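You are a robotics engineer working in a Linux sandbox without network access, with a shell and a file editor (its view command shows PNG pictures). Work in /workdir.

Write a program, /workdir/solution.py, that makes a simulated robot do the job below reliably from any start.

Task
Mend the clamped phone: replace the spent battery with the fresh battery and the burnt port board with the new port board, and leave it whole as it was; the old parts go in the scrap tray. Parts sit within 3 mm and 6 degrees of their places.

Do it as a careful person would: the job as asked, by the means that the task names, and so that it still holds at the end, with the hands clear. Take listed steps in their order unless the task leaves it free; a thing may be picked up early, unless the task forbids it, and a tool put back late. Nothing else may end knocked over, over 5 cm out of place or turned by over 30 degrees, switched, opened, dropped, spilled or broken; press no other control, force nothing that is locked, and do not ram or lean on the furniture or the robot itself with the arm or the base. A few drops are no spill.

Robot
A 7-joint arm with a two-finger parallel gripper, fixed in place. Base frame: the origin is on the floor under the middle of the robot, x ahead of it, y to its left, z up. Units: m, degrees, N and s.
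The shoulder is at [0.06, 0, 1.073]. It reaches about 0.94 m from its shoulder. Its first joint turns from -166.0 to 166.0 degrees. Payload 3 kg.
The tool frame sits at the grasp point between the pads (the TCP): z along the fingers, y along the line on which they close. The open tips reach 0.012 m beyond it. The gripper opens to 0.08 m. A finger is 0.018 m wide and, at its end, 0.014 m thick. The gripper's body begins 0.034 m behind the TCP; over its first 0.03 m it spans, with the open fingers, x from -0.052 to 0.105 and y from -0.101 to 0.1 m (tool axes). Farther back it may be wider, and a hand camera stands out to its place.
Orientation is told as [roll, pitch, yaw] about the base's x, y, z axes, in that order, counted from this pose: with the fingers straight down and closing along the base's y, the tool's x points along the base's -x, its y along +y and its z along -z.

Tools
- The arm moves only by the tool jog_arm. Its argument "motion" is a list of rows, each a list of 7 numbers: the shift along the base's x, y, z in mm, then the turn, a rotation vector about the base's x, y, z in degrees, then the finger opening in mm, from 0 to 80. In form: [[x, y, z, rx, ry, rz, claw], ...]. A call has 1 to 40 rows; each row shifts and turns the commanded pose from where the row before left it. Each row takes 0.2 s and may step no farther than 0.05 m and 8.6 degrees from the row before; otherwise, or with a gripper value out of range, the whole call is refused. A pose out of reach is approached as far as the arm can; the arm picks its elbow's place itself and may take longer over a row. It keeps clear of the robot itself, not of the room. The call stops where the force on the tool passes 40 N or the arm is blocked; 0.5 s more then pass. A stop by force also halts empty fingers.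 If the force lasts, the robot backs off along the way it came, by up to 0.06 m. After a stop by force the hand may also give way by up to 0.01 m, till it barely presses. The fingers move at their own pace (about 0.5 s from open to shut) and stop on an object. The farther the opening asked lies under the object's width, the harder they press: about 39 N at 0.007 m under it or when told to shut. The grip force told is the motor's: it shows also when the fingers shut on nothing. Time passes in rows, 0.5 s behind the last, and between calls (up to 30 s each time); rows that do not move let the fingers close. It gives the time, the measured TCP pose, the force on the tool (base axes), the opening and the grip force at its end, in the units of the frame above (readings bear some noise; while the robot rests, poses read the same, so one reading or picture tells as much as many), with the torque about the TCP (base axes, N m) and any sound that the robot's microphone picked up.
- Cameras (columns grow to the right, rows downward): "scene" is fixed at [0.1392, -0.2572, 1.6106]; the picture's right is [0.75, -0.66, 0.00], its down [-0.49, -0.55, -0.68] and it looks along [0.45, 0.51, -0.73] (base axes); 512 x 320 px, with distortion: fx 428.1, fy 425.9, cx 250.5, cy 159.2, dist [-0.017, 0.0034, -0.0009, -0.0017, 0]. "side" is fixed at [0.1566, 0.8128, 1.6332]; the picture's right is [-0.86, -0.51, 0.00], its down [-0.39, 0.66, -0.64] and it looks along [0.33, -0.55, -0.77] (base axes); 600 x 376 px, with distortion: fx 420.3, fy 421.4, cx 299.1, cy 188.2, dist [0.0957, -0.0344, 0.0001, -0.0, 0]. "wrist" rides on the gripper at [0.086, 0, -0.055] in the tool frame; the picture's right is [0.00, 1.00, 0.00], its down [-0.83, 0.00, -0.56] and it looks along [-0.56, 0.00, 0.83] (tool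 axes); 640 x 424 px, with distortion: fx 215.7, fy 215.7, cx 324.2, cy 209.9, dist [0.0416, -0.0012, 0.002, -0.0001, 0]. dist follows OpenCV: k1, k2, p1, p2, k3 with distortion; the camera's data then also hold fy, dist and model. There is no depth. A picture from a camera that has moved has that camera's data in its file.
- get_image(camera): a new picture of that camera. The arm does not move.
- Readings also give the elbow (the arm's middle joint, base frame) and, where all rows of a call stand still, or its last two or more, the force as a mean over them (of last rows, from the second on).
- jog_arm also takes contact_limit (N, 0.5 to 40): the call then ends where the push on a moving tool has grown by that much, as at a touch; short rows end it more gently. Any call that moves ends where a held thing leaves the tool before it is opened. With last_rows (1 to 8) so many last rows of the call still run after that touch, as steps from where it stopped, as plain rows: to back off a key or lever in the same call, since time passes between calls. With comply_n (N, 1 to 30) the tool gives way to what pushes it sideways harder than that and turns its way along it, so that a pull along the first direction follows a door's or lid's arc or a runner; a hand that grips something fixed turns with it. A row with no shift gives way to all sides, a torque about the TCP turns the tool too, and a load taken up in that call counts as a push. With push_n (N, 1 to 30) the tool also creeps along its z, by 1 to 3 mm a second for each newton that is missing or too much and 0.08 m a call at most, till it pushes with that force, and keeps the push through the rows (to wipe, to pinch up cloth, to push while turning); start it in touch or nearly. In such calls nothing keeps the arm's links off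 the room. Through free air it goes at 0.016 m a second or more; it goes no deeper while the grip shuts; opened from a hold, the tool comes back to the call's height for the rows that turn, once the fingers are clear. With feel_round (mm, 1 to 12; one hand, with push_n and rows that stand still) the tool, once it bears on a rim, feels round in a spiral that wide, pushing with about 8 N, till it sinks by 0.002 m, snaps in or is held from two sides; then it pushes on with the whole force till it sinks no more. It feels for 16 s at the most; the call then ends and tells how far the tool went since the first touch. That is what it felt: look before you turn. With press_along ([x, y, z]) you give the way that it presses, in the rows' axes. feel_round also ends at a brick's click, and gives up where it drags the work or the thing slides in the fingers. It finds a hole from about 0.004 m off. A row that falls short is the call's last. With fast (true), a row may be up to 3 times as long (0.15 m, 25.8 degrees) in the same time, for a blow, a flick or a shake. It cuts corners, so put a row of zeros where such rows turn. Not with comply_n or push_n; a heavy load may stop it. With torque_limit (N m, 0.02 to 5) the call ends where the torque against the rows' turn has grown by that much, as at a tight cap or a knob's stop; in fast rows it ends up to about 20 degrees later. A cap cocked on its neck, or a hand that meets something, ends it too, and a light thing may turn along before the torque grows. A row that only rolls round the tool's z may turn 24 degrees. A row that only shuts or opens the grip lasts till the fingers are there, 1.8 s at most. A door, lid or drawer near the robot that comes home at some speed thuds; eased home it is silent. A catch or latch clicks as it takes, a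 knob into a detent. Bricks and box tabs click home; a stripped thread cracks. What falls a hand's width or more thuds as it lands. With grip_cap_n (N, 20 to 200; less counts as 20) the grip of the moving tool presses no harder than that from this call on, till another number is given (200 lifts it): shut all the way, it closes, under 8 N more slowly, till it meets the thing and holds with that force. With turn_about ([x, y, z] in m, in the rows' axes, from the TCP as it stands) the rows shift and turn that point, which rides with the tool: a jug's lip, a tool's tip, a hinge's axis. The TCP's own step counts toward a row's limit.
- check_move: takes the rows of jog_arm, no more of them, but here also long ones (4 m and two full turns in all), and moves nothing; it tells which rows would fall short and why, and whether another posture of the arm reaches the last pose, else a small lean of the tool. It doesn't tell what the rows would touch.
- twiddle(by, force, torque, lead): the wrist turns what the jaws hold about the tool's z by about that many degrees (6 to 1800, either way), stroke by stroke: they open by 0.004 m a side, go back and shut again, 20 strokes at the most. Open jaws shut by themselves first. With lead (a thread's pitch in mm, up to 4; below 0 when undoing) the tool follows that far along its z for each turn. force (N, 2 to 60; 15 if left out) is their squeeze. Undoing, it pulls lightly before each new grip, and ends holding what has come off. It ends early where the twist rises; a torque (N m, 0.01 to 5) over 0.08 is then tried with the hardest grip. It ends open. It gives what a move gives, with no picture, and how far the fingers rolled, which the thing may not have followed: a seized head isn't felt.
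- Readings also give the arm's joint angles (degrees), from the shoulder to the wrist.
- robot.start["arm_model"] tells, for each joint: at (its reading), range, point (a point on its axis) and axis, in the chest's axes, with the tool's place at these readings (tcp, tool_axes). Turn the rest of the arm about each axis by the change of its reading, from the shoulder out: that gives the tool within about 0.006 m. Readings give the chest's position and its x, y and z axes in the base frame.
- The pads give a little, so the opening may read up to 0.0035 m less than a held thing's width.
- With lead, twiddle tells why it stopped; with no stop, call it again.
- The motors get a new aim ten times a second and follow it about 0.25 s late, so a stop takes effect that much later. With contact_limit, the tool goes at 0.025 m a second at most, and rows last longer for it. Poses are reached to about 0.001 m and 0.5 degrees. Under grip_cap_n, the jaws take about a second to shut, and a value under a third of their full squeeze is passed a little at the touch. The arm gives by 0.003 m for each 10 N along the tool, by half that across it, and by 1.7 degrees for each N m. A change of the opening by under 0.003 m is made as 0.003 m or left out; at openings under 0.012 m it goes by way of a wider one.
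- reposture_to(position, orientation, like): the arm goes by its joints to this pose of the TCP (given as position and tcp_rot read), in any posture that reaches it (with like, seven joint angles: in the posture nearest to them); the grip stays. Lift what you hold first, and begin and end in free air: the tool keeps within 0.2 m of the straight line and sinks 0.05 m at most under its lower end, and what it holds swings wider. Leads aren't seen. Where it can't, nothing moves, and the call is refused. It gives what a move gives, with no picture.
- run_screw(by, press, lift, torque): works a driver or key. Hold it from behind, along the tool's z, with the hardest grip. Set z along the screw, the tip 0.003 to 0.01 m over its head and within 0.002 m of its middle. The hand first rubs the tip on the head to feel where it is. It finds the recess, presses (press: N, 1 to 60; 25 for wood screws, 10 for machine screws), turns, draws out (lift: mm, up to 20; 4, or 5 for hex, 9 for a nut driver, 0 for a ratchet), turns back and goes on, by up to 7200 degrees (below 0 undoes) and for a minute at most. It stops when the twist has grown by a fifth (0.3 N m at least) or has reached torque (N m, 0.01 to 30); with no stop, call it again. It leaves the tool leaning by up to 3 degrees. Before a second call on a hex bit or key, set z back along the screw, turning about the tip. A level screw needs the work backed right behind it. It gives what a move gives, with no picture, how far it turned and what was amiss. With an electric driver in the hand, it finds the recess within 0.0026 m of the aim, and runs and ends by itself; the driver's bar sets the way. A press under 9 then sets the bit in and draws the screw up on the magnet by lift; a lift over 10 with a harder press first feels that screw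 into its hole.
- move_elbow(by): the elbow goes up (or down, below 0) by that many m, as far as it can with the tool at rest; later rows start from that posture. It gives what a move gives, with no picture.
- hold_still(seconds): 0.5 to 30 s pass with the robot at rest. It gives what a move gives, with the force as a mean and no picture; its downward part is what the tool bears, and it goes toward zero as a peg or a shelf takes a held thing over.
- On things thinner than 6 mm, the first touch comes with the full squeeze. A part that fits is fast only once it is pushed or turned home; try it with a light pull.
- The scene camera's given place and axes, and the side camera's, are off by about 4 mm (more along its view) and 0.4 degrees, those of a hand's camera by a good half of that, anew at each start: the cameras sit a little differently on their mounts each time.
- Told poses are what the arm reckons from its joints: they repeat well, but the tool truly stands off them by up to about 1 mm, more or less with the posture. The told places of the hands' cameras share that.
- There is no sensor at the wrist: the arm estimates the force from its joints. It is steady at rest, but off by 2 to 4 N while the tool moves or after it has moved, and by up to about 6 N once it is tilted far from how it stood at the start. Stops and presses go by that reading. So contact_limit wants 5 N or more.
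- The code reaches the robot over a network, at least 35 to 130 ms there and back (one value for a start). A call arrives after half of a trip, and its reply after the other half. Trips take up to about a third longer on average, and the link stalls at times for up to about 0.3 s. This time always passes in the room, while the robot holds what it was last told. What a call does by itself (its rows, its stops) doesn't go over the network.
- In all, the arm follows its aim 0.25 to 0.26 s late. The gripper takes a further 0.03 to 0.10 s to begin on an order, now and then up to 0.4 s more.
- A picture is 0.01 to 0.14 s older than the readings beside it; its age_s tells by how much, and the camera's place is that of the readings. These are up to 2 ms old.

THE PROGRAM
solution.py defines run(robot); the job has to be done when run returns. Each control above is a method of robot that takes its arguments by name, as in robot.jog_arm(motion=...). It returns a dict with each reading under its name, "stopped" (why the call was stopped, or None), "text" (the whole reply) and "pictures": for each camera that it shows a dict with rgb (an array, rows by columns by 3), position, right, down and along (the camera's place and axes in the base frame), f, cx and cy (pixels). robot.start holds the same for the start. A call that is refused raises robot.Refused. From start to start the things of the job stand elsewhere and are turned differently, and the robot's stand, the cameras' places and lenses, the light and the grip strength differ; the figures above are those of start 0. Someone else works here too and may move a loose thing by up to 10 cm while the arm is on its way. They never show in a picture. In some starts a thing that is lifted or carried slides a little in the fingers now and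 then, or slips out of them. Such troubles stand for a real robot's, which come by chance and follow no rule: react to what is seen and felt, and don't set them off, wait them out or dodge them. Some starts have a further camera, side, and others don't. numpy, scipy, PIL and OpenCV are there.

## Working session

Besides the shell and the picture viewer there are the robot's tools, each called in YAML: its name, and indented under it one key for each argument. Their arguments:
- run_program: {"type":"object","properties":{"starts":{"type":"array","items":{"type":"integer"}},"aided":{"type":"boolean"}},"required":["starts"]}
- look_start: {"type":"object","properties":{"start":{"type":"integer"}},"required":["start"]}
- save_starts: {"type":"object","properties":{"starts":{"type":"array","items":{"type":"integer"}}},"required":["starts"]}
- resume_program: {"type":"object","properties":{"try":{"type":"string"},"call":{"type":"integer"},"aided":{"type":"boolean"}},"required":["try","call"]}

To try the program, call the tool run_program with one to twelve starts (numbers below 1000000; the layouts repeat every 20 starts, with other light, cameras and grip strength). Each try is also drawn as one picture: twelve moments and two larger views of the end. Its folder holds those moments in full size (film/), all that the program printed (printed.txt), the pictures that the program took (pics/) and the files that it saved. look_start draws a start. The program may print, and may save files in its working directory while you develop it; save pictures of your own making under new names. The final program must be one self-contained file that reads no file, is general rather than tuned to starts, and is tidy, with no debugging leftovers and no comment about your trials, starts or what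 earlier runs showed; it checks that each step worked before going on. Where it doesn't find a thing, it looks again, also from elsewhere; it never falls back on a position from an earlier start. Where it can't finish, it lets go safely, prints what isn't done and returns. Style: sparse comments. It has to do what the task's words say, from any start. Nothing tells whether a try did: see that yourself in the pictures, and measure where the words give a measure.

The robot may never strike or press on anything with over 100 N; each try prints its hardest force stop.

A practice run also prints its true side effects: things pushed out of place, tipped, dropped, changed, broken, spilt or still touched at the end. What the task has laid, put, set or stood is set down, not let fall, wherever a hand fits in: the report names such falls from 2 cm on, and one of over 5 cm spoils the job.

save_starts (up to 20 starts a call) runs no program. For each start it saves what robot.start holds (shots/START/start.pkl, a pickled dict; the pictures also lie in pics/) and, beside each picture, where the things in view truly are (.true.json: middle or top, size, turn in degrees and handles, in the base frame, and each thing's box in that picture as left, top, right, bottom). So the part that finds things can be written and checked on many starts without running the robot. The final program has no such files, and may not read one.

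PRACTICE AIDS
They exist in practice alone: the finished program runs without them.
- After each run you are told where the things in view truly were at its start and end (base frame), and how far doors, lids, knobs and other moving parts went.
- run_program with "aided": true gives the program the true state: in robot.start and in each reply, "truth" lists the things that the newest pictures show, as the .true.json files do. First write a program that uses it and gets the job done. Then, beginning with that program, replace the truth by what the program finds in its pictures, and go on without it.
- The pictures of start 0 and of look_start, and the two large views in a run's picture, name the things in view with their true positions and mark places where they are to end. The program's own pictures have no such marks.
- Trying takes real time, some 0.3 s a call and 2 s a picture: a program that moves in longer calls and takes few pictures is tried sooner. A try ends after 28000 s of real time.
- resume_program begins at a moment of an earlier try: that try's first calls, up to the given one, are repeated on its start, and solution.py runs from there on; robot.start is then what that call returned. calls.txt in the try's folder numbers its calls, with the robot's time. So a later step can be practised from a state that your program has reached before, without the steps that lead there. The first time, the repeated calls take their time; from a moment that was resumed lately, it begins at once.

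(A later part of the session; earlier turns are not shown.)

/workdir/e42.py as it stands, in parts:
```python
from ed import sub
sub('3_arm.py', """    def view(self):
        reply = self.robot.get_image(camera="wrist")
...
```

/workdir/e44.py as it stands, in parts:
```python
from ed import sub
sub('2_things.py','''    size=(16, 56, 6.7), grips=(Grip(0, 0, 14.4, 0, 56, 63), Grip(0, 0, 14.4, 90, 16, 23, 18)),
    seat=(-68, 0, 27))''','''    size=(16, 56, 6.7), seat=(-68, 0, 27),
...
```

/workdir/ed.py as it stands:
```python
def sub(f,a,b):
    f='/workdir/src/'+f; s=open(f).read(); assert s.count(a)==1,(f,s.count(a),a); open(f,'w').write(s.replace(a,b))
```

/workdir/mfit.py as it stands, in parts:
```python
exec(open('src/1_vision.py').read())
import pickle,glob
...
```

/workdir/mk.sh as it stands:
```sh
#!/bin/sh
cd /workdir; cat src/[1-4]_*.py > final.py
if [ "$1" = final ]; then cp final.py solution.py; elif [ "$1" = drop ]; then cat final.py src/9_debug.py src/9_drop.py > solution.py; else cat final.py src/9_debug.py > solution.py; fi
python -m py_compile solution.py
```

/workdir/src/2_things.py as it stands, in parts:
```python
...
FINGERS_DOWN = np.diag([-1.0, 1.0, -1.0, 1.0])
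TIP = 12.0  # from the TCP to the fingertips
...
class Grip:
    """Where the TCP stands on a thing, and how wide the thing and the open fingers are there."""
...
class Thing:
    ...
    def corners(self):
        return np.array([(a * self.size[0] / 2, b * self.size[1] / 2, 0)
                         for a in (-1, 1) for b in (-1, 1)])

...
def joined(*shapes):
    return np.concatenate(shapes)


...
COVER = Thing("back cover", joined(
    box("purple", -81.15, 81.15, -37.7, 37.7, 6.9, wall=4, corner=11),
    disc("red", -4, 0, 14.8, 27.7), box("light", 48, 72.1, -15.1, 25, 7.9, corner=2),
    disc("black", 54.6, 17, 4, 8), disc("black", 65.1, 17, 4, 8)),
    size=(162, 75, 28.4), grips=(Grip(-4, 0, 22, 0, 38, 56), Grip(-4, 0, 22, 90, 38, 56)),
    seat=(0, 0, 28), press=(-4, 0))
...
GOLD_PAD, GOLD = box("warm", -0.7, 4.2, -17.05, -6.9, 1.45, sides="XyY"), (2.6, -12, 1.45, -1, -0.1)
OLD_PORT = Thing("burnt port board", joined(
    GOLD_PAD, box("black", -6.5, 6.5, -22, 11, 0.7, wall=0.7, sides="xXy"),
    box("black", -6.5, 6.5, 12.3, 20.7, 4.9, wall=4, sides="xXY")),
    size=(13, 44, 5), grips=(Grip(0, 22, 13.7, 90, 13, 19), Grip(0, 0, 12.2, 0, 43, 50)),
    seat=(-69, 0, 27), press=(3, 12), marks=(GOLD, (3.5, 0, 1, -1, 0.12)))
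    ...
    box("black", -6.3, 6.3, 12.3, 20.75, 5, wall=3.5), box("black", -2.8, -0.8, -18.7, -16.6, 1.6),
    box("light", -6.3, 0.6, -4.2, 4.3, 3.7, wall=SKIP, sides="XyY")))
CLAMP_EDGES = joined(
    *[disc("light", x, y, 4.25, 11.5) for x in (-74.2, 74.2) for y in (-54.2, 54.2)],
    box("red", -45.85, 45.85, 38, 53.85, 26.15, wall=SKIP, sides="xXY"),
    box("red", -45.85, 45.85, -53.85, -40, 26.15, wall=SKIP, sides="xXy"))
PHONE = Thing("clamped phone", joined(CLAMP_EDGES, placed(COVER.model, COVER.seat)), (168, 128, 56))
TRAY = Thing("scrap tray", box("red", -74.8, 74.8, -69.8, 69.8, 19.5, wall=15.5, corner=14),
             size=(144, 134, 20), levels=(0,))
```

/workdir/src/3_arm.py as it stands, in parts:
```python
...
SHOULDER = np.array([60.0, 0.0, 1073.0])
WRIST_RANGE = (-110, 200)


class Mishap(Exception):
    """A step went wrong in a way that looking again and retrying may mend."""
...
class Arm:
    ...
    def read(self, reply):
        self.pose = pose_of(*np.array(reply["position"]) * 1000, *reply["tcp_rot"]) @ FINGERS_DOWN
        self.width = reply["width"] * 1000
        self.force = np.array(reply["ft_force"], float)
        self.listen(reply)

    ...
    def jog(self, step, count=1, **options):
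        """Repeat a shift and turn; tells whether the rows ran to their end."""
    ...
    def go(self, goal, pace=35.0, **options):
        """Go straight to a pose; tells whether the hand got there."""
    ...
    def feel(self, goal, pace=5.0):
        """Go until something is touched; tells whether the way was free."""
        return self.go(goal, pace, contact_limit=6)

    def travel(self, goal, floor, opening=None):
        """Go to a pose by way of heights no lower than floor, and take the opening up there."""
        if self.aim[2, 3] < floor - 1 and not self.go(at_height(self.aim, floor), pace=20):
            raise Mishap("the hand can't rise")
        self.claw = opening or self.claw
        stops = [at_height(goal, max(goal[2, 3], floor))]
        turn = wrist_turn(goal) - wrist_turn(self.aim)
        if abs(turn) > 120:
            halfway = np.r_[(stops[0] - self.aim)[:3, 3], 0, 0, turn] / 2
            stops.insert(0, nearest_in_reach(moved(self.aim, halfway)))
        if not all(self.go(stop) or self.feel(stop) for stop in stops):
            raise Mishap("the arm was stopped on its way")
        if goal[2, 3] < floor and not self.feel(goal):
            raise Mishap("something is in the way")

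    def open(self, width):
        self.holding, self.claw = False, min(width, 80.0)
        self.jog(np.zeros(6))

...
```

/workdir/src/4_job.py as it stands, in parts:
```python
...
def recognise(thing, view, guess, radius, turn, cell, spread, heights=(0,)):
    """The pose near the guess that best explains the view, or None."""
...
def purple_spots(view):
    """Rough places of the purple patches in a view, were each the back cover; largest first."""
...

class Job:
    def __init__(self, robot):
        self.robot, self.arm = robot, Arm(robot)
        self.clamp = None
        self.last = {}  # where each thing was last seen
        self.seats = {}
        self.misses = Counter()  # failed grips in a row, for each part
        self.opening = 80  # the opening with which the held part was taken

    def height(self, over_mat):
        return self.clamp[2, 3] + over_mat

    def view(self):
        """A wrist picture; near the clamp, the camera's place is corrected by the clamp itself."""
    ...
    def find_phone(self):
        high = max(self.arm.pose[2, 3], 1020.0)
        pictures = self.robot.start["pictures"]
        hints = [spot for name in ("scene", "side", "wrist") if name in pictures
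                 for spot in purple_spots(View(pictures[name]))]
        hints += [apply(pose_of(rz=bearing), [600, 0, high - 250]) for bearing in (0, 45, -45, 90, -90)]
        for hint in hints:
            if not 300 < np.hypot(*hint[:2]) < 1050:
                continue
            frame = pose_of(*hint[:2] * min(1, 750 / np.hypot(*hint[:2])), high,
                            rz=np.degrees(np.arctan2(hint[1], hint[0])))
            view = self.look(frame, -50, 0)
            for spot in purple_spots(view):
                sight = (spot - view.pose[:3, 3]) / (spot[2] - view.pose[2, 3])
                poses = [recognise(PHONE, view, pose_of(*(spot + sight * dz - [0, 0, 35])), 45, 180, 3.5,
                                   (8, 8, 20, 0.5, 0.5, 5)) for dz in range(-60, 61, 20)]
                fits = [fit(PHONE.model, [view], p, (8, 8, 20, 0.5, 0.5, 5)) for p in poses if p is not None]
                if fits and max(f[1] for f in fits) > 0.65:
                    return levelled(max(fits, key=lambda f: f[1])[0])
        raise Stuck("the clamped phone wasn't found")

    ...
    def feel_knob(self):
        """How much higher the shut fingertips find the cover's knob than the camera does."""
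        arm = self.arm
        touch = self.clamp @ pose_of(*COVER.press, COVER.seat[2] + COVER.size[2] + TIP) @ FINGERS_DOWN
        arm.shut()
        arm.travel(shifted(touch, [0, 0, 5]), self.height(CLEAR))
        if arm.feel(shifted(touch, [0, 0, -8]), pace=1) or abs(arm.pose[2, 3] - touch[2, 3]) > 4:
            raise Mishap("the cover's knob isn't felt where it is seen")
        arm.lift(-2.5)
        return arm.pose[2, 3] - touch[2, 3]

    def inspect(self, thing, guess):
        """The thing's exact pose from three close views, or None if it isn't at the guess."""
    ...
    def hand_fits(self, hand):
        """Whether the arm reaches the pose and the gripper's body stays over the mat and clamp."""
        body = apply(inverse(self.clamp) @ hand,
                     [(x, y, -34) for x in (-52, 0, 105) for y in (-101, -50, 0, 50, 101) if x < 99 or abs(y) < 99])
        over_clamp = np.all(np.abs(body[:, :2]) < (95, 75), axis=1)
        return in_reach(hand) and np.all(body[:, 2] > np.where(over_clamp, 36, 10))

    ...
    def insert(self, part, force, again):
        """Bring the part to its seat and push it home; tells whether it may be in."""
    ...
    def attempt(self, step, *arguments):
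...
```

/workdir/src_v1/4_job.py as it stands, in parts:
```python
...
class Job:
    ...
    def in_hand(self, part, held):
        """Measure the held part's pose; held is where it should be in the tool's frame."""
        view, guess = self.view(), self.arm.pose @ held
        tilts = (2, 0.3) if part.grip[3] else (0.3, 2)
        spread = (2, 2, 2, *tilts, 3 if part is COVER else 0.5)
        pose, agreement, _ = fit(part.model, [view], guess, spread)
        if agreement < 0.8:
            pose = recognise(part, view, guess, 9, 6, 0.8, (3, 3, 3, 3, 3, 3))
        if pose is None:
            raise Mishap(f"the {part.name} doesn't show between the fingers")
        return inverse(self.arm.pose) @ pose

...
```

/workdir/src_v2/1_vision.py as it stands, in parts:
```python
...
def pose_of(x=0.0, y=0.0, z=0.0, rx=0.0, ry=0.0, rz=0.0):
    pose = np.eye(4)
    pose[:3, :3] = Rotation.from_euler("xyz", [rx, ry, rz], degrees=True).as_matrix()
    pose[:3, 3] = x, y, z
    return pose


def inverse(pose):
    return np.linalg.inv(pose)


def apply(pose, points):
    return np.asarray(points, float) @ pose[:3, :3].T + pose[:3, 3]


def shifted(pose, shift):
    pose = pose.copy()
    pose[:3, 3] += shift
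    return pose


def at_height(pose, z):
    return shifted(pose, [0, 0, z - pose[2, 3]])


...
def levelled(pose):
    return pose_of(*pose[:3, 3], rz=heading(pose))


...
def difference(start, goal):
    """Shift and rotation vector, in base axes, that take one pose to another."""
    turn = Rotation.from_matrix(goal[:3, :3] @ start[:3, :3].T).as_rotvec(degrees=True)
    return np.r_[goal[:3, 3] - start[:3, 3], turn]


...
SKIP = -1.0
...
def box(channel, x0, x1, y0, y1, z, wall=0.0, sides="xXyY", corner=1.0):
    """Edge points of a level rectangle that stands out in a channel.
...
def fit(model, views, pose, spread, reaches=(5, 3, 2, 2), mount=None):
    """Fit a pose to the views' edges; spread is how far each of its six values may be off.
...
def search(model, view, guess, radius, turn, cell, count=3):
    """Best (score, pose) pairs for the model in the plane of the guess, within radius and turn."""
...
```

```bash
cd /workdir && tail -c +29001 src/4_job.py; cat src/9_debug.py; cat ed.py
```

```text
import pickle as _pk, time as _time
np.set_printoptions(suppress=True, linewidth=200, precision=2)
_S = dict(job=None, n=0, t=0, log=open('log.txt', 'w'))
def _L(*a):
    print(f"{_S['t']:.0f}", *a, file=_S['log'], flush=True)
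def _p(T):
    if T is None: return None
    j = _S['job']
    if j.clamp is not None: T = inverse(j.clamp) @ T
    return difference(np.eye(4), T).round(2)
def _tcp(): return _p(_S['job'].arm.pose @ FINGERS_DOWN)
def _wrap(cls, name, show):
    f = getattr(cls, name)
    def g(self, *a, **k):
        r = f(self, *a, **k); show(self, r, *a, **k); return r
    setattr(cls, name, g)
_jog = Arm.read
def _read(self, reply):
    _jog(self, reply); _S['t'] = reply['time_s']; self.heard = ' '.join(l for l in reply['text'].split('\n') if l.startswith('heard'))
    if _S['job'] and (self.heard or reply['stopped'] or _S.get('v')):
        _L('      jog', _tcp(), 'F', self.force, 'w', round(self.width, 1), self.heard, str(reply['stopped'] or '')[:70])
Arm.read = _read
_view = Arm.view
def _v(self):
    v = _view(self); _S['n'] += 1; v.n = _S['n']
    cv2.imwrite(f"v{v.n:03d}.png", v.raw[:, :, ::-1])
    _pk.dump(dict(told=v.told, pose=v.pose, tool=v.tool, opening=v.opening, focal=v.focal, centre=v.centre, dist=v.dist, clamp=_S['job'].clamp), open(f"v{v.n:03d}.pkl", 'wb'))
    return v
Arm.view = _v
_vi = View.__init__
def _vinit(self, picture, *a, **k):
    _vi(self, picture, *a, **k); self.raw = picture['rgb']; self.n = 0
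View.__init__ = _vinit
_fit = fit
def fit(model, views, pose, *a, **k):
    r = _fit(model, views, pose, *a, **k)
    _L('         fit', len(model), [v.n for v in views], _p(r[0]), round(r[1], 2))
    return r
_push = Arm.push
def _pu(self, limit, *a):
    _S['v'] = 1; _L('   push from', _tcp()); z = self.pose[2, 3]; f0 = self.force[2]; fs = []
    rd = self.read
    def read(reply): rd(reply); fs.append(self.force[2] - f0)
    self.read = read
    try: r = _push(self, limit, *a)
    finally: _S['v'] = 0; del self.read
    _L('   PUSH', self.snapped, 'peak', round(max(fs), 1), 'sank', round(z - self.pose[2, 3], 1)); return r
Arm.push = _pu
_wrap(Arm, 'straddle', lambda s, r, g, d: _L('   straddle', r, _tcp(), 'depth', round(d - (inverse(s.pose) @ g)[2, 3], 1)))
_wrap(Arm, 'shut', lambda s, r, *a: _L('   shut', _tcp(), round(s.width, 1)))
_wrap(Job, 'calibrate', lambda s, r: _L('CAL', difference(np.eye(4), s.clamp), difference(np.eye(4), s.arm.mount)))
_wrap(Job, 'locate', lambda s, r, t: _L('  LOC', t.name, _p(r)))
_wrap(Job, 'free_spot', lambda s, r, t: _L('  SPOT', t.name, _p(r)))
_wrap(Job, 'in_hand', lambda s, r, t, h: _L('   HAND', t.name, _p(s.arm.pose @ r), 'change', difference(np.eye(4), inverse(h) @ r)))
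_wrap(Job, 'offset', lambda s, r, t, p: _L('  OFF', t.name, np.array(r)))
_wrap(Job, 'pick', lambda s, r, t, *a: _L('  PICKED', t.name))
_wrap(Job, 'take_out', lambda s, r, t: _L('OUT', t.name))
_wrap(Job, 'put_in', lambda s, r, t: _L('IN', t.name, r))
_ji = Job.__init__
def _jinit(self, robot):
    _ji(self, robot); _S['job'] = self
Job.__init__ = _jinit
_mi = Mishap.__init__
def _minit(self, m): _mi(self, m); _L('MISHAP', m, _tcp())
Mishap.__init__ = _minit

_jv = Job.view
def _jview(self):
    v = _jv(self); d = _pk.load(open(f"v{v.n:03d}.pkl", 'rb')); d['pose'] = v.pose; _pk.dump(d, open(f"v{v.n:03d}.pkl", 'wb'))
    return v
Job.view = _jview
_wrap(Job, 'choose_grip', lambda s, r, t, p, g: np.allclose(r[1], p @ t.grips[0].hand()) or _L('  GRIP', t.name, r[0], difference(np.eye(4), inverse(p) @ r[1] @ FINGERS_DOWN)))
_wrap(Job, 'feel_knob', lambda s, r: _L('KNOB', round(r, 2), round(s.clamp[2, 3], 2), s.arm.force))
_wrap(Job, 'way_clear', lambda s, r, t, p: _L('  WAY', t.name, r))
def sub(f,a,b):
    f='/workdir/src/'+f; s=open(f).read(); assert s.count(a)==1,(f,s.count(a),a); open(f,'w').write(s.replace(a,b))
```

```bash
cd /workdir && cp -r src src_v3 && cat src/[1-4]_*.py | awk 'length > 100 {print length": "$0}' ; python -m pyflakes final.py 2>&1 | head; python -m black --version; python -m ruff --version
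```

```text
103:     agreeing = np.sum(strength * (np.abs(miss) < 0.9)) / max(len(miss), 0.35 * len(model) * len(views))
102:             response = cv2.dilate(response.astype(np.float32), np.ones((3, 3))) * 0.7 + response * 0.3
101:             best.append((total[j, i] / 60 / len(model), (i - near) * cell, (j - near) * cell, angle))
105:     grips=(Grip(0, 0, 13.7, 0, 56, 63, 28), Grip(-30, 0, 13.7, 0, 56, 63), Grip(30, 0, 13.7, 0, 56, 63)),
101: NEW_PORT = replace(OLD_PORT, name="new port board", marks=(GOLD, (3.5, 0, 1, 0.12, 1)), model=joined(
101:         reply = self.robot.jog_arm(motion=[[*map(float, step), float(self.claw)]] * count, **options)
105:         for score, pose in search(thing.model, view, shifted(guess, [0, 0, height]), radius, turn, cell):
103:             seen, agreement, _ = fit(CLAMP_EDGES, [view], self.clamp, (0.7, 0.7, 0.7, 0.04, 0.04, 0.1),
104:         hints += [apply(pose_of(rz=bearing), [600, 0, high - 250]) for bearing in (0, 45, -45, 90, -90)]
105:                 poses = [recognise(PHONE, view, pose_of(*(spot + sight * dz - [0, 0, 35])), 45, 180, 3.5,
109:                 fits = [fit(PHONE.model, [view], p, (8, 8, 20, 0.5, 0.5, 5)) for p in poses if p is not None]
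102:         touch = self.clamp @ pose_of(*COVER.press, COVER.seat[2] + COVER.size[2] + TIP) @ FINGERS_DOWN
104:         starts = [shifted(levelled(pose), sight * dz / sight[2]) for dz in (-5, 5) if thing is not TRAY]
101:         level, level_agreement, _ = fit(thing.model, views, levelled(pose), (3, 3, 5, 0.03, 0.03, 5))
104:         places = [self.clamp @ pose_of(x, y) for x in (-20, -90, 60) for y in (190, 350, 0, -170, -330)]
104:                 pose = self.inspect(thing, at_height(rough, self.height(0)) if thing is TRAY else rough)
103:         """A 2 mm grid of points round a place in the clamp's frame, and which of them are bare mat."""
102:         room = np.ones((int(part.size[1] / 2 + margin[0]) | 1, int(part.size[0] / 2 + margin[1]) | 1))
103:         return self.clamp @ pose_of(*points[np.argmin(np.linalg.norm(points[:, :2] - wanted, axis=1))])
102:         """The shift, in the levelled pose's frame, that best gets the part away from other things."""
107:         pose, agreement, _ = fit(part.model, [view], guess, (2, 2, 2, *tilts, 3 if part is COVER else 0.5))
103:         slid = recognise(part, view, guess, 9, 6, 0.8, (3, 3, 3, 3, 3, 3)) if agreement < 0.8 else None
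116:                      [(x, y, -34) for x in (-52, 0, 105) for y in (-101, -50, 0, 50, 101) if x < 99 or abs(y) < 99])
102:         held = inverse(arm.pose) @ fit(part.model, [self.view()], pose, (2, 2, 2, 0.05, 0.05, 0.5))[0]
108:         return np.all(np.abs(corners[:, :2]) < np.array(TRAY.size[:2]) / 2 + 2) and corners[:, 2].max() < 14
101:             arm.jog(difference(arm.pose, seat @ inverse(pose) @ arm.pose) * (0.8, 0.8, 0, 0, 0, 0.8))
101:             if self.attempt(self.secure, part, force, self.attempt(self.insert, part, force, k > 0)):
102:         """Go through the plan; where a part won't go in, lay bare what is under it and begin anew."""
107:         left = (f"{'put in' if step is Job.put_in else 'take out'} the {part.name}" for step, part in plan)
python3.13: No module named pyflakes
python3.13: No module named black
python3.13: No module named ruff
```

```bash
cd /workdir && cat > tmp/tidy.py <<'EOF'
import sys; sys.path.insert(0,'/workdir')
from ed import sub
V,T,A,J='1_vision.py','2_things.py','3_arm.py','4_job.py'
sub(V,'''    agreeing = np.sum(strength * (np.abs(miss) < 0.9)) / max(len(miss), 0.35 * len(model) * len(views))
''','''    expected = max(len(miss), 0.35 * len(model) * len(views))
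    agreeing = np.sum(strength * (np.abs(miss) < 0.9)) / expected
''')
sub(V,'''            response = cv2.dilate(response.astype(np.float32), np.ones((3, 3))) * 0.7 + response * 0.3
''','''            widened = cv2.dilate(response.astype(np.float32), np.ones((3, 3)))
            response = widened * 0.7 + response * 0.3
''')
sub(V,'''            best.append((total[j, i] / 60 / len(model), (i - near) * cell, (j - near) * cell, angle))
''','''            score = total[j, i] / 60 / len(model)
            best.append((score, (i - near) * cell, (j - near) * cell, angle))
''')
sub(T,'''    grips=(Grip(0, 0, 13.7, 0, 56, 63, 28), Grip(-30, 0, 13.7, 0, 56, 63), Grip(30, 0, 13.7, 0, 56, 63)),
''','''    grips=(Grip(0, 0, 13.7, 0, 56, 63, 28), *[Grip(x, 0, 13.7, 0, 56, 63) for x in (-30, 30)]),
''')
sub(T,'''NEW_PORT = replace(OLD_PORT, name="new port board", marks=(GOLD, (3.5, 0, 1, 0.12, 1)), model=joined(
''','''NEW_PORT = replace(OLD_PORT, name="new port board", model=joined(
''')
sub(T,'''    box("light", -6.3, 0.6, -4.2, 4.3, 3.7, wall=SKIP, sides="XyY")))
''','''    box("light", -6.3, 0.6, -4.2, 4.3, 3.7, wall=SKIP, sides="XyY")),
    marks=(GOLD, (3.5, 0, 1, 0.12, 1)))
''')
sub(A,'''        reply = self.robot.jog_arm(motion=[[*map(float, step), float(self.claw)]] * count, **options)
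''','''        row = [*map(float, step), float(self.claw)]
        reply = self.robot.jog_arm(motion=[row] * count, **options)
''')
sub(A,'''        if self.aim[2, 3] < floor - 1 and not self.go(at_height(self.aim, floor), pace=20):
            raise Mishap("the hand can't rise")
''','''        above = at_height(self.aim, floor)
        if self.aim[2, 3] < floor - 1 and not (self.go(above, pace=20) or self.feel(above)):
            raise Mishap("the hand can't rise")
''')
sub(J,'''        for score, pose in search(thing.model, view, shifted(guess, [0, 0, height]), radius, turn, cell):
''','''        plane = shifted(guess, [0, 0, height])
        for score, pose in search(thing.model, view, plane, radius, turn, cell):
''')
sub(J,'''            seen, agreement, _ = fit(CLAMP_EDGES, [view], self.clamp, (0.7, 0.7, 0.7, 0.04, 0.04, 0.1),
                                     (3, 2, 2))
''','''            seen, agreement, _ = fit(CLAMP_EDGES, [view], self.clamp,
                                     (0.7, 0.7, 0.7, 0.04, 0.04, 0.1), (3, 2, 2))
''')
sub(J,'''        hints += [apply(pose_of(rz=bearing), [600, 0, high - 250]) for bearing in (0, 45, -45, 90, -90)]
''','''        hints += [apply(pose_of(rz=bearing), [600, 0, high - 250])
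                  for bearing in (0, 45, -45, 90, -90)]
''')
sub(J,'''            for spot in purple_spots(view):
                sight = (spot - view.pose[:3, 3]) / (spot[2] - view.pose[2, 3])
                poses = [recognise(PHONE, view, pose_of(*(spot + sight * dz - [0, 0, 35])), 45, 180, 3.5,
                                   (8, 8, 20, 0.5, 0.5, 5)) for dz in range(-60, 61, 20)]
                fits = [fit(PHONE.model, [view], p, (8, 8, 20, 0.5, 0.5, 5)) for p in poses if p is not None]
                if fits and max(f[1] for f in fits) > 0.65:
                    return levelled(max(fits, key=lambda f: f[1])[0])
''','''            for spot in purple_spots(view):
                pose = phone_at(view, spot)
                if pose is not None:
                    return pose
''')
sub(J,'''class Job:
''','''def phone_at(view, spot):
    """The clamp's pose, sought along the line of sight to a purple spot, or None."""
    sight = (spot - view.pose[:3, 3]) / (spot[2] - view.pose[2, 3])
    spread = (8, 8, 20, 0.5, 0.5, 5)
    guesses = [pose_of(*(spot + sight * dz - [0, 0, 35])) for dz in range(-60, 61, 20)]
    poses = [recognise(PHONE, view, guess, 45, 180, 3.5, spread) for guess in guesses]
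    fits = [fit(PHONE.model, [view], pose, spread) for pose in poses if pose is not None]
    pose, agreement, _ = max(fits, key=lambda found: found[1], default=(None, 0, None))
    return levelled(pose) if agreement > 0.65 else None


class Job:
''')
sub(J,'''        arm = self.arm
        touch = self.clamp @ pose_of(*COVER.press, COVER.seat[2] + COVER.size[2] + TIP) @ FINGERS_DOWN
''','''        arm, top = self.arm, COVER.seat[2] + COVER.size[2]
        touch = self.clamp @ pose_of(*COVER.press, top + TIP) @ FINGERS_DOWN
''')
sub(J,'''        starts = [shifted(levelled(pose), sight * dz / sight[2]) for dz in (-5, 5) if thing is not TRAY]
''','''        heights = () if thing is TRAY else (-5, 5)
        starts = [shifted(levelled(pose), sight * dz / sight[2]) for dz in heights]
''')
sub(J,'''        level, level_agreement, _ = fit(thing.model, views, levelled(pose), (3, 3, 5, 0.03, 0.03, 5))
        rise = np.ptp(apply(pose, thing.corners())[:, 2])
        return level if rise < 0.7 or (rise < 2.5 and level_agreement > agreement - 0.15) else pose
''','''        flat, flat_agreement, _ = fit(thing.model, views, levelled(pose), (3, 3, 5, 0.03, 0.03, 5))
        rise = np.ptp(apply(pose, thing.corners())[:, 2])
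        return flat if rise < 0.7 or (rise < 2.5 and flat_agreement > agreement - 0.15) else pose
''')
sub(J,'''        places = [self.clamp @ pose_of(x, y) for x in (-20, -90, 60) for y in (190, 350, 0, -170, -330)]
''','''        places = [self.clamp @ pose_of(x, y)
                  for x in (-20, -90, 60) for y in (190, 350, 0, -170, -330)]
''')
sub(J,'''                pose = self.inspect(thing, at_height(rough, self.height(0)) if thing is TRAY else rough)
''','''                rough = at_height(rough, self.height(0)) if thing is TRAY else rough
                pose = self.inspect(thing, rough)
''')
sub(J,'''"""A 2 mm grid of points round a place in the clamp's frame, and which of them are bare mat."""''','''"""A 2 mm grid of points round a place in the clamp's frame, and which are bare mat."""''')
sub(J,'''        room = np.ones((int(part.size[1] / 2 + margin[0]) | 1, int(part.size[0] / 2 + margin[1]) | 1))
        points = points[cv2.erode(bare, room, borderValue=0) > 0]
''','''        cells = int(part.size[1] / 2 + margin[0]) | 1, int(part.size[0] / 2 + margin[1]) | 1
        points = points[cv2.erode(bare, np.ones(cells), borderValue=0) > 0]
''')
sub(J,'''        return self.clamp @ pose_of(*points[np.argmin(np.linalg.norm(points[:, :2] - wanted, axis=1))])
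''','''        nearest = np.argmin(np.linalg.norm(points[:, :2] - wanted, axis=1))
        return self.clamp @ pose_of(*points[nearest])
''')
sub(J,'''"""The shift, in the levelled pose's frame, that best gets the part away from other things."""''','''"""The shift, in the levelled pose's frame, that best gets the part clear of others."""''')
sub(J,'''        pose, agreement, _ = fit(part.model, [view], guess, (2, 2, 2, *tilts, 3 if part is COVER else 0.5))
        slid = recognise(part, view, guess, 9, 6, 0.8, (3, 3, 3, 3, 3, 3)) if agreement < 0.8 else None
''','''        spread = (2, 2, 2, *tilts, 3 if part is COVER else 0.5)
        pose, agreement, _ = fit(part.model, [view], guess, spread)
        slid = recognise(part, view, guess, 9, 6, 0.8, (3,) * 6) if agreement < 0.8 else None
''')
sub(J,'''        body = apply(inverse(self.clamp) @ hand,
                     [(x, y, -34) for x in (-52, 0, 105) for y in (-101, -50, 0, 50, 101) if x < 99 or abs(y) < 99])
''','''        body = apply(inverse(self.clamp) @ hand, PALM)
''')
sub(A,'''WRIST_RANGE = (-110, 200)
''','''WRIST_RANGE = (-110, 200)
PALM = [(x, y, -34) for x in (-52, 0, 105) for y in (-101, -50, 0, 50, 101)
        if x < 99 or abs(y) < 99]  # the underside of the gripper's body, in the tool's frame
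''')
sub(J,'''        held = inverse(arm.pose) @ fit(part.model, [self.view()], pose, (2, 2, 2, 0.05, 0.05, 0.5))[0]
''','''        held = inverse(arm.pose) @ fit(part.model, [self.view()], pose,
                                       (2, 2, 2, 0.05, 0.05, 0.5))[0]
''')
sub(J,'''        return np.all(np.abs(corners[:, :2]) < np.array(TRAY.size[:2]) / 2 + 2) and corners[:, 2].max() < 14
''','''        inside = np.all(np.abs(corners[:, :2]) < np.array(TRAY.size[:2]) / 2 + 2)
        return inside and corners[:, 2].max() < 14
''')
sub(J,'''            arm.jog(difference(arm.pose, seat @ inverse(pose) @ arm.pose) * (0.8, 0.8, 0, 0, 0, 0.8))
''','''            error = difference(arm.pose, seat @ inverse(pose) @ arm.pose)
            arm.jog(error * (0.8, 0.8, 0, 0, 0, 0.8))
''')
sub(J,'''            if self.attempt(self.secure, part, force, self.attempt(self.insert, part, force, k > 0)):
''','''            snapped = self.attempt(self.insert, part, force, k > 0)
            if self.attempt(self.secure, part, force, snapped):
''')
sub(J,'''"""Go through the plan; where a part won't go in, lay bare what is under it and begin anew."""''','''"""Go through the plan; where a part won't go in, lay bare what is under it and go on."""''')
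sub(J,'''        left = (f"{'put in' if step is Job.put_in else 'take out'} the {part.name}" for step, part in plan)
''','''        left = (f"{step.__name__.replace('_', ' ')} the {part.name}" for step, part in plan)
''')
EOF
python tmp/tidy.py && ./mk.sh final && awk 'length > 100 {print length": "$0}' solution.py; wc -l solution.py; python - <<'EOF'
import ast,re
s=open('/workdir/solution.py').read(); t=ast.parse(s)
names=[n.name for n in ast.walk(t) if isinstance(n,(ast.FunctionDef,ast.ClassDef))]+[x.id for n in t.body if isinstance(n,ast.Assign) for tt in n.targets for x in ast.walk(tt) if isinstance(x,ast.Name)]
print([n for n in names if len(re.findall(r'\b'+n+r'\b',s))<2])
EOF
```

```text
1028 solution.py
[]
```

run_program:
  starts: [313,334,355,376,397,418,439,460,481,502,523,544]
  aided: false

```text
start 313: the program ran to its end; ended at 799 s after 737 calls; force stops 0; side effects: none; picture: runs/032_start313/film.png
truly, at the start (base frame, m): new port board middle [0.559, 0.45, 0.757], turned -102.0 degrees; fresh battery middle [0.641, 0.433, 0.757], turned -102.0 degrees; purple back cover middle [0.595, 0.25, 0.784], turned -90.0 degrees; scrap top [0.575, 0.602, 0.746], turned 0.0 degrees; small module board middle [0.49, -0.385, 0.748], turned -90.0 degrees
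truly, at the end (base frame, m): new port board middle [0.526, 0.25, 0.772], turned -90.0 degrees; fresh battery middle [0.589, 0.25, 0.772], turned -90.0 degrees; purple back cover middle [0.595, 0.25, 0.784], turned -90.0 degrees; spent battery middle [0.566, 0.618, 0.749], turned -90.0 degrees; burnt port board middle [0.541, 0.565, 0.749], turned 180.0 degrees; scrap top [0.575, 0.602, 0.746], turned 0.0 degrees; spares board middle [0.615, 0.438, 0.748], turned -102.0 degrees; phone leaflet middle [0.917, 0.223, 0.873], turned -92.0 degrees; scrap tray middle [0.575, 0.602, 0.752], turned 0.0 degrees
the flex has moved; trying again
The phone is mended.

start 334: the program ran to its end; ended at 735 s after 729 calls; force stops 0; side effects: none; picture: runs/032_start334/film.png
truly, at the start (base frame, m): new port board middle [0.498, 0.451, 0.757], turned -104.0 degrees; fresh battery middle [0.579, 0.431, 0.757], turned -104.0 degrees; purple back cover middle [0.595, 0.25, 0.784], turned -90.0 degrees; scrap top [0.575, 0.602, 0.746], turned 0.0 degrees; small module board middle [0.49, -0.385, 0.748], turned -90.0 degrees; tablet back middle [0.67, -0.385, 0.758], turned -90.0 degrees
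truly, at the end (base frame, m): new port board middle [0.526, 0.25, 0.772], turned -90.0 degrees; fresh battery middle [0.589, 0.25, 0.772], turned -90.0 degrees; purple back cover middle [0.595, 0.25, 0.784], turned -90.0 degrees; spent battery middle [0.565, 0.618, 0.749], turned -90.0 degrees; burnt port board middle [0.542, 0.565, 0.749], turned 180.0 degrees; scrap top [0.575, 0.602, 0.746], turned 0.0 degrees; spares board middle [0.553, 0.437, 0.748], turned -104.0 degrees; phone leaflet middle [0.955, 0.236, 0.873], turned -93.0 degrees; scrap tray middle [0.575, 0.602, 0.752], turned 0.0 degrees
The phone is mended.

start 355: the program ran to its end; ended at 755 s after 703 calls; force stops 0; side effects: none; picture: runs/032_start355/film.png
truly, at the start (base frame, m): new port board middle [0.155, 0.584, 0.757], turned -16.0 degrees; fresh battery middle [0.178, 0.665, 0.757], turned -16.0 degrees; purple back cover middle [0.279, 0.492, 0.784], turned -45.0 degrees; scrap top [0.016, 0.726, 0.746], turned 45.0 degrees; spares board middle [0.171, 0.639, 0.748], turned -16.0 degrees
truly, at the end (base frame, m): new port board middle [0.23, 0.443, 0.772], turned -45.0 degrees; fresh battery middle [0.275, 0.487, 0.772], turned -45.0 degrees; purple back cover middle [0.279, 0.492, 0.784], turned -45.0 degrees; spent battery middle [-0.002, 0.731, 0.749], turned -45.0 degrees; burnt port board middle [0.02, 0.675, 0.749], turned -135.0 degrees; scrap top [0.016, 0.726, 0.746], turned 45.0 degrees; spares board middle [0.171, 0.639, 0.748], turned -16.0 degrees; phone leaflet middle [0.577, 0.644, 0.873], turned -49.0 degrees; scrap tray middle [0.016, 0.726, 0.752], turned 45.0 degrees
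The phone is mended.

start 376: the program ran to its end; ended at 834 s after 753 calls; force stops 0; side effects: none; picture: runs/032_start376/film.png
truly, at the start (base frame, m): new port board middle [0.632, 0.39, 0.757], turned -110.0 degrees; fresh battery middle [0.711, 0.362, 0.757], turned -110.0 degrees; purple back cover middle [0.695, 0.2, 0.784], turned -90.0 degrees; scrap top [0.675, 0.552, 0.746], turned 0.0 degrees; spares board middle [0.686, 0.371, 0.748], turned -110.0 degrees
truly, at the end (base frame, m): new port board middle [0.626, 0.2, 0.772], turned -90.0 degrees; fresh battery middle [0.689, 0.2, 0.772], turned -90.0 degrees; purple back cover middle [0.695, 0.2, 0.784], turned -90.0 degrees; spent battery middle [0.667, 0.568, 0.749], turned -90.0 degrees; burnt port board middle [0.641, 0.514, 0.749], turned 180.0 degrees; scrap top [0.675, 0.552, 0.746], turned 0.0 degrees; spares board middle [0.686, 0.371, 0.748], turned -110.0 degrees; phone leaflet middle [1.04, 0.291, 0.873], turned -86.0 degrees; scrap tray middle [0.675, 0.552, 0.752], turned 0.0 degrees
the loudspeaker has moved; trying again
The phone is mended.

start 397: the program ran to its end; ended at 704 s after 697 calls; force stops 0; side effects: none; picture: runs/032_start397/film.png
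truly, at the start (base frame, m): new port board middle [0.638, 0.423, 0.757], turned -114.0 degrees; fresh battery middle [0.714, 0.389, 0.757], turned -114.0 degrees; purple back cover middle [0.645, 0.2, 0.784], turned -90.0 degrees; scrap top [0.625, 0.552, 0.746], turned 0.0 degrees
truly, at the end (base frame, m): new port board middle [0.576, 0.2, 0.772], turned -90.0 degrees; fresh battery middle [0.639, 0.2, 0.772], turned -90.0 degrees; purple back cover middle [0.645, 0.2, 0.784], turned -90.0 degrees; spent battery middle [0.616, 0.569, 0.749], turned -90.0 degrees; burnt port board middle [0.59, 0.513, 0.749], turned 180.0 degrees; scrap top [0.625, 0.552, 0.746], turned 0.0 degrees; spares board middle [0.69, 0.4, 0.748], turned -114.0 degrees; phone leaflet middle [0.999, 0.215, 0.873], turned -86.0 degrees; scrap tray middle [0.625, 0.552, 0.752], turned 0.0 degrees
The phone is mended.

start 418: the program ran to its end; ended at 841 s after 846 calls; force stops 0; side effects: none; picture: runs/032_start418/film.png
truly, at the start (base frame, m): new port board middle [0.577, 0.285, 0.757], turned -104.0 degrees; fresh battery middle [0.659, 0.266, 0.757], turned -104.0 degrees; purple back cover middle [0.645, 0.1, 0.784], turned -90.0 degrees; scrap top [0.625, 0.452, 0.746], turned 0.0 degrees; spares board middle [0.633, 0.272, 0.748], turned -104.0 degrees; scrap tray middle [0.625, 0.452, 0.752], turned 0.0 degrees
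truly, at the end (base frame, m): new port board middle [0.576, 0.1, 0.772], turned -90.0 degrees; fresh battery middle [0.639, 0.1, 0.772], turned -90.0 degrees; purple back cover middle [0.645, 0.1, 0.784], turned -90.0 degrees; spent battery middle [0.616, 0.468, 0.749], turned -90.0 degrees; burnt port board middle [0.589, 0.413, 0.749], turned 180.0 degrees; scrap top [0.625, 0.452, 0.746], turned 0.0 degrees; spares board middle [0.633, 0.272, 0.748], turned -104.0 degrees; phone leaflet middle [0.979, 0.052, 0.873], turned -97.0 degrees; scrap tray middle [0.625, 0.452, 0.752], turned 0.0 degrees
the flex has moved; trying again
the part slipped out of the fingers; trying again
The phone is mended.

start 439: the program ran to its end; ended at 761 s after 698 calls; force stops 0; side effects: none; picture: runs/032_start439/film.png
truly, at the start (base frame, m): new port board middle [0.686, 0.254, 0.757], turned -87.0 degrees; fresh battery middle [0.77, 0.259, 0.757], turned -87.0 degrees; purple back cover middle [0.695, 0.05, 0.784], turned -90.0 degrees; scrap top [0.675, 0.402, 0.746], turned 0.0 degrees
truly, at the end (base frame, m): new port board middle [0.626, 0.05, 0.772], turned -90.0 degrees; fresh battery middle [0.689, 0.05, 0.772], turned -90.0 degrees; purple back cover middle [0.695, 0.05, 0.784], turned -90.0 degrees; spent battery middle [0.665, 0.418, 0.749], turned -90.0 degrees; burnt port board middle [0.642, 0.365, 0.749], turned 180.0 degrees; scrap top [0.675, 0.402, 0.746], turned 0.0 degrees; spares board middle [0.743, 0.257, 0.748], turned -87.0 degrees; phone leaflet middle [1.015, 0.17, 0.873], turned -85.0 degrees; scrap tray middle [0.675, 0.402, 0.752], turned 0.0 degrees
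The phone is mended.

start 460: the program ran to its end; ended at 719 s after 716 calls; force stops 0; side effects: none; picture: runs/032_start460/film.png
truly, at the start (base frame, m): new port board middle [0.474, 0.408, 0.757], turned -93.0 degrees; fresh battery middle [0.558, 0.403, 0.757], turned -93.0 degrees; purple back cover middle [0.595, 0.2, 0.784], turned -90.0 degrees; scrap top [0.575, 0.552, 0.746], turned 0.0 degrees; spares board middle [0.531, 0.405, 0.748], turned -93.0 degrees
truly, at the end (base frame, m): new port board middle [0.526, 0.2, 0.772], turned -90.0 degrees; fresh battery middle [0.589, 0.2, 0.772], turned -90.0 degrees; purple back cover middle [0.595, 0.2, 0.784], turned -90.0 degrees; spent battery middle [0.566, 0.569, 0.749], turned -90.0 degrees; burnt port board middle [0.541, 0.514, 0.749], turned 180.0 degrees; scrap top [0.575, 0.552, 0.746], turned 0.0 degrees; spares board middle [0.531, 0.405, 0.748], turned -93.0 degrees; phone leaflet middle [0.926, 0.113, 0.873], turned -82.0 degrees; scrap tray middle [0.575, 0.552, 0.752], turned 0.0 degrees
The phone is mended.

start 481: the program ran to its end; ended at 756 s after 758 calls; force stops 0; side effects: none; picture: runs/032_start481/film.png
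truly, at the start (base frame, m): new port board middle [0.629, 0.32, 0.757], turned -71.0 degrees; fresh battery middle [0.708, 0.347, 0.757], turned -71.0 degrees; purple back cover middle [0.745, 0.15, 0.784], turned -90.0 degrees; scrap top [0.725, 0.502, 0.746], turned 0.0 degrees
truly, at the end (base frame, m): new port board middle [0.676, 0.15, 0.772], turned -90.0 degrees; fresh battery middle [0.739, 0.15, 0.772], turned -90.0 degrees; purple back cover middle [0.745, 0.15, 0.784], turned -90.0 degrees; spent battery middle [0.717, 0.517, 0.749], turned -90.0 degrees; burnt port board middle [0.692, 0.464, 0.749], turned 180.0 degrees; scrap top [0.725, 0.502, 0.746], turned 0.0 degrees; spares board middle [0.683, 0.338, 0.748], turned -71.0 degrees; phone leaflet middle [1.103, 0.23, 0.873], turned -93.0 degrees; scrap tray middle [0.725, 0.502, 0.752], turned 0.0 degrees
the part slipped out of the fingers; trying again
The phone is mended.

start 502: the program ran to its end; ended at 723 s after 700 calls; force stops 0; side effects: none; picture: runs/032_start502/film.png
truly, at the start (base frame, m): new port board middle [0.679, 0.368, 0.757], turned -113.0 degrees; fresh battery middle [0.756, 0.335, 0.757], turned -113.0 degrees; purple back cover middle [0.745, 0.15, 0.784], turned -90.0 degrees; scrap top [0.725, 0.502, 0.746], turned 0.0 degrees
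truly, at the end (base frame, m): new port board middle [0.676, 0.15, 0.772], turned -90.0 degrees; fresh battery middle [0.739, 0.15, 0.772], turned -90.0 degrees; purple back cover middle [0.745, 0.15, 0.784], turned -90.0 degrees; spent battery middle [0.719, 0.518, 0.749], turned -89.0 degrees; burnt port board middle [0.692, 0.464, 0.749], turned 180.0 degrees; scrap top [0.725, 0.502, 0.746], turned 0.0 degrees; spares board middle [0.731, 0.346, 0.748], turned -113.0 degrees; phone leaflet middle [1.045, 0.248, 0.873], turned -93.0 degrees; scrap tray middle [0.725, 0.502, 0.752], turned 0.0 degrees
The phone is mended.

start 523: the program ran to its end; ended at 727 s after 698 calls; force stops 0; side effects: none; picture: runs/032_start523/film.png
truly, at the start (base frame, m): new port board middle [0.594, 0.405, 0.757], turned -69.0 degrees; fresh battery middle [0.672, 0.435, 0.757], turned -69.0 degrees; purple back cover middle [0.645, 0.25, 0.784], turned -90.0 degrees; scrap top [0.625, 0.602, 0.746], turned 0.0 degrees
truly, at the end (base frame, m): new port board middle [0.576, 0.25, 0.772], turned -90.0 degrees; fresh battery middle [0.639, 0.25, 0.772], turned -90.0 degrees; purple back cover middle [0.645, 0.25, 0.784], turned -90.0 degrees; spent battery middle [0.617, 0.618, 0.749], turned -90.0 degrees; burnt port board middle [0.59, 0.564, 0.749], turned 180.0 degrees; scrap top [0.625, 0.602, 0.746], turned 0.0 degrees; spares board middle [0.647, 0.425, 0.748], turned -69.0 degrees; phone leaflet middle [0.948, 0.337, 0.873], turned -94.0 degrees; scrap tray middle [0.625, 0.602, 0.752], turned 0.0 degrees
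The phone is mended.

start 544: the program ran to its end; ended at 729 s after 729 calls; force stops 0; side effects: none; picture: runs/032_start544/film.png
truly, at the start (base frame, m): new port board middle [0.636, 0.271, 0.757], turned -93.0 degrees; fresh battery middle [0.719, 0.267, 0.757], turned -93.0 degrees; purple back cover middle [0.695, 0.1, 0.784], turned -90.0 degrees; scrap top [0.675, 0.452, 0.746], turned 0.0 degrees; spares board middle [0.693, 0.269, 0.748], turned -93.0 degrees
truly, at the end (base frame, m): new port board middle [0.626, 0.1, 0.772], turned -90.0 degrees; fresh battery middle [0.689, 0.1, 0.772], turned -90.0 degrees; purple back cover middle [0.695, 0.1, 0.784], turned -90.0 degrees; spent battery middle [0.667, 0.468, 0.749], turned -90.0 degrees; burnt port board middle [0.641, 0.414, 0.749], turned 180.0 degrees; scrap top [0.675, 0.452, 0.746], turned 0.0 degrees; spares board middle [0.693, 0.269, 0.748], turned -93.0 degrees; phone leaflet middle [1.033, 0.15, 0.873], turned -80.0 degrees; scrap tray middle [0.675, 0.452, 0.752], turned 0.0 degrees
The phone is mended.
```

View /workdir/runs/032_start418/film.png

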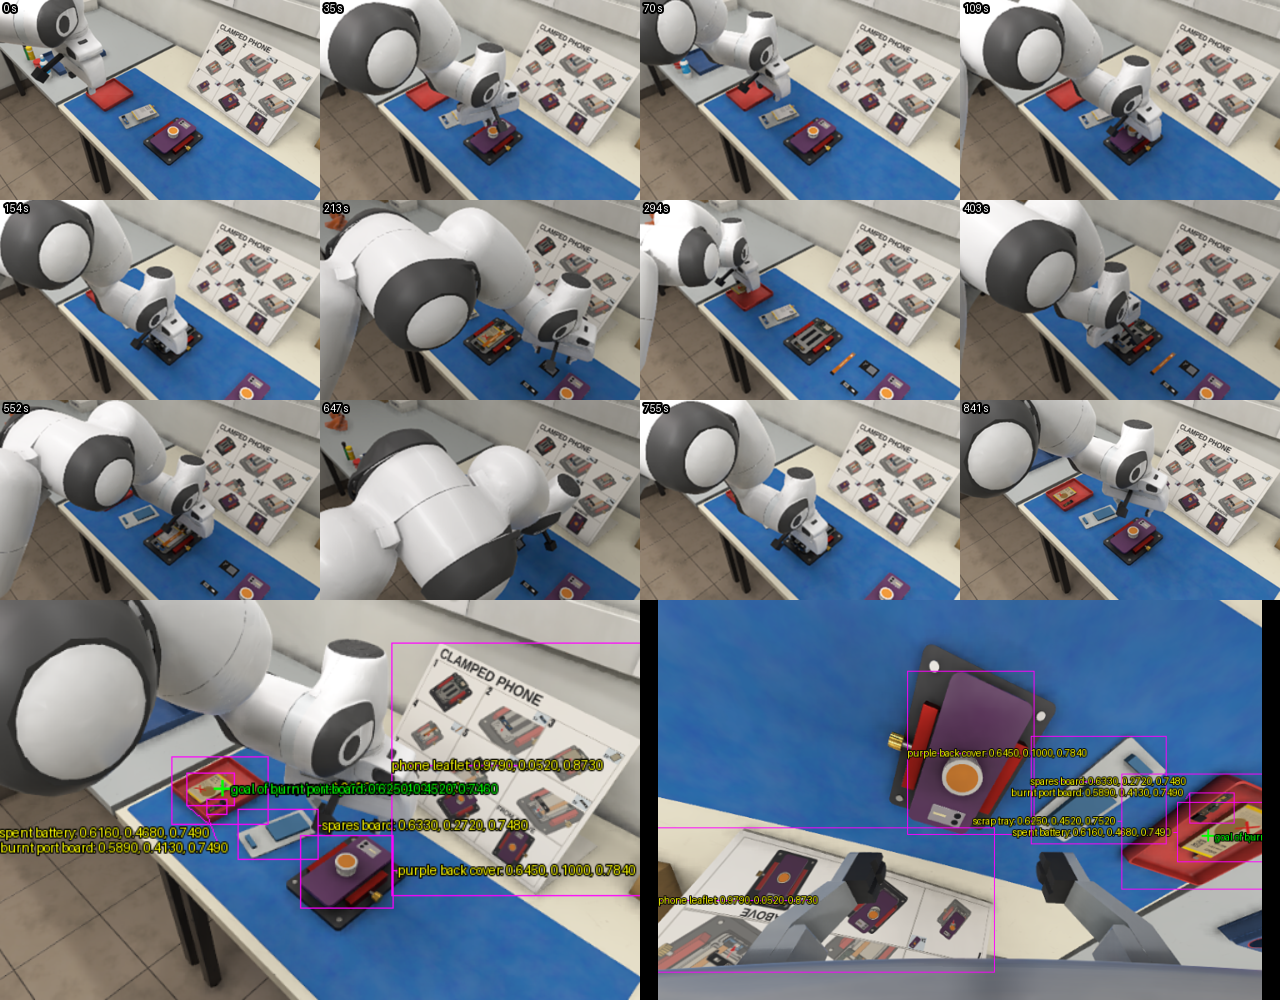

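```bash
cd /workdir && ls runs/032_start418 runs/032_start418/film && ls runs/032_start418/pics | tail -5 && tail -5 runs/032_start418/calls.txt | cut -c1-250
```

```text
runs/032_start418:
calls.txt
film
film.png
pics
printed.txt
solution.py

runs/032_start418/film:
00_0s.png
01_35s.png
02_70s.png
03_109s.png
04_154s.png
05_213s.png
06_294s.png
07_403s.png
08_552s.png
09_647s.png
10_755s.png
11_841s.png
892_wrist.png
895_wrist.json
895_wrist.png
898_wrist.json
898_wrist.png
842 837.3 s hold_still
843 837.4 s get_image
844 838.2 s jog_arm
845 839.0 s jog_arm
846 841.3 s jog_arm
```

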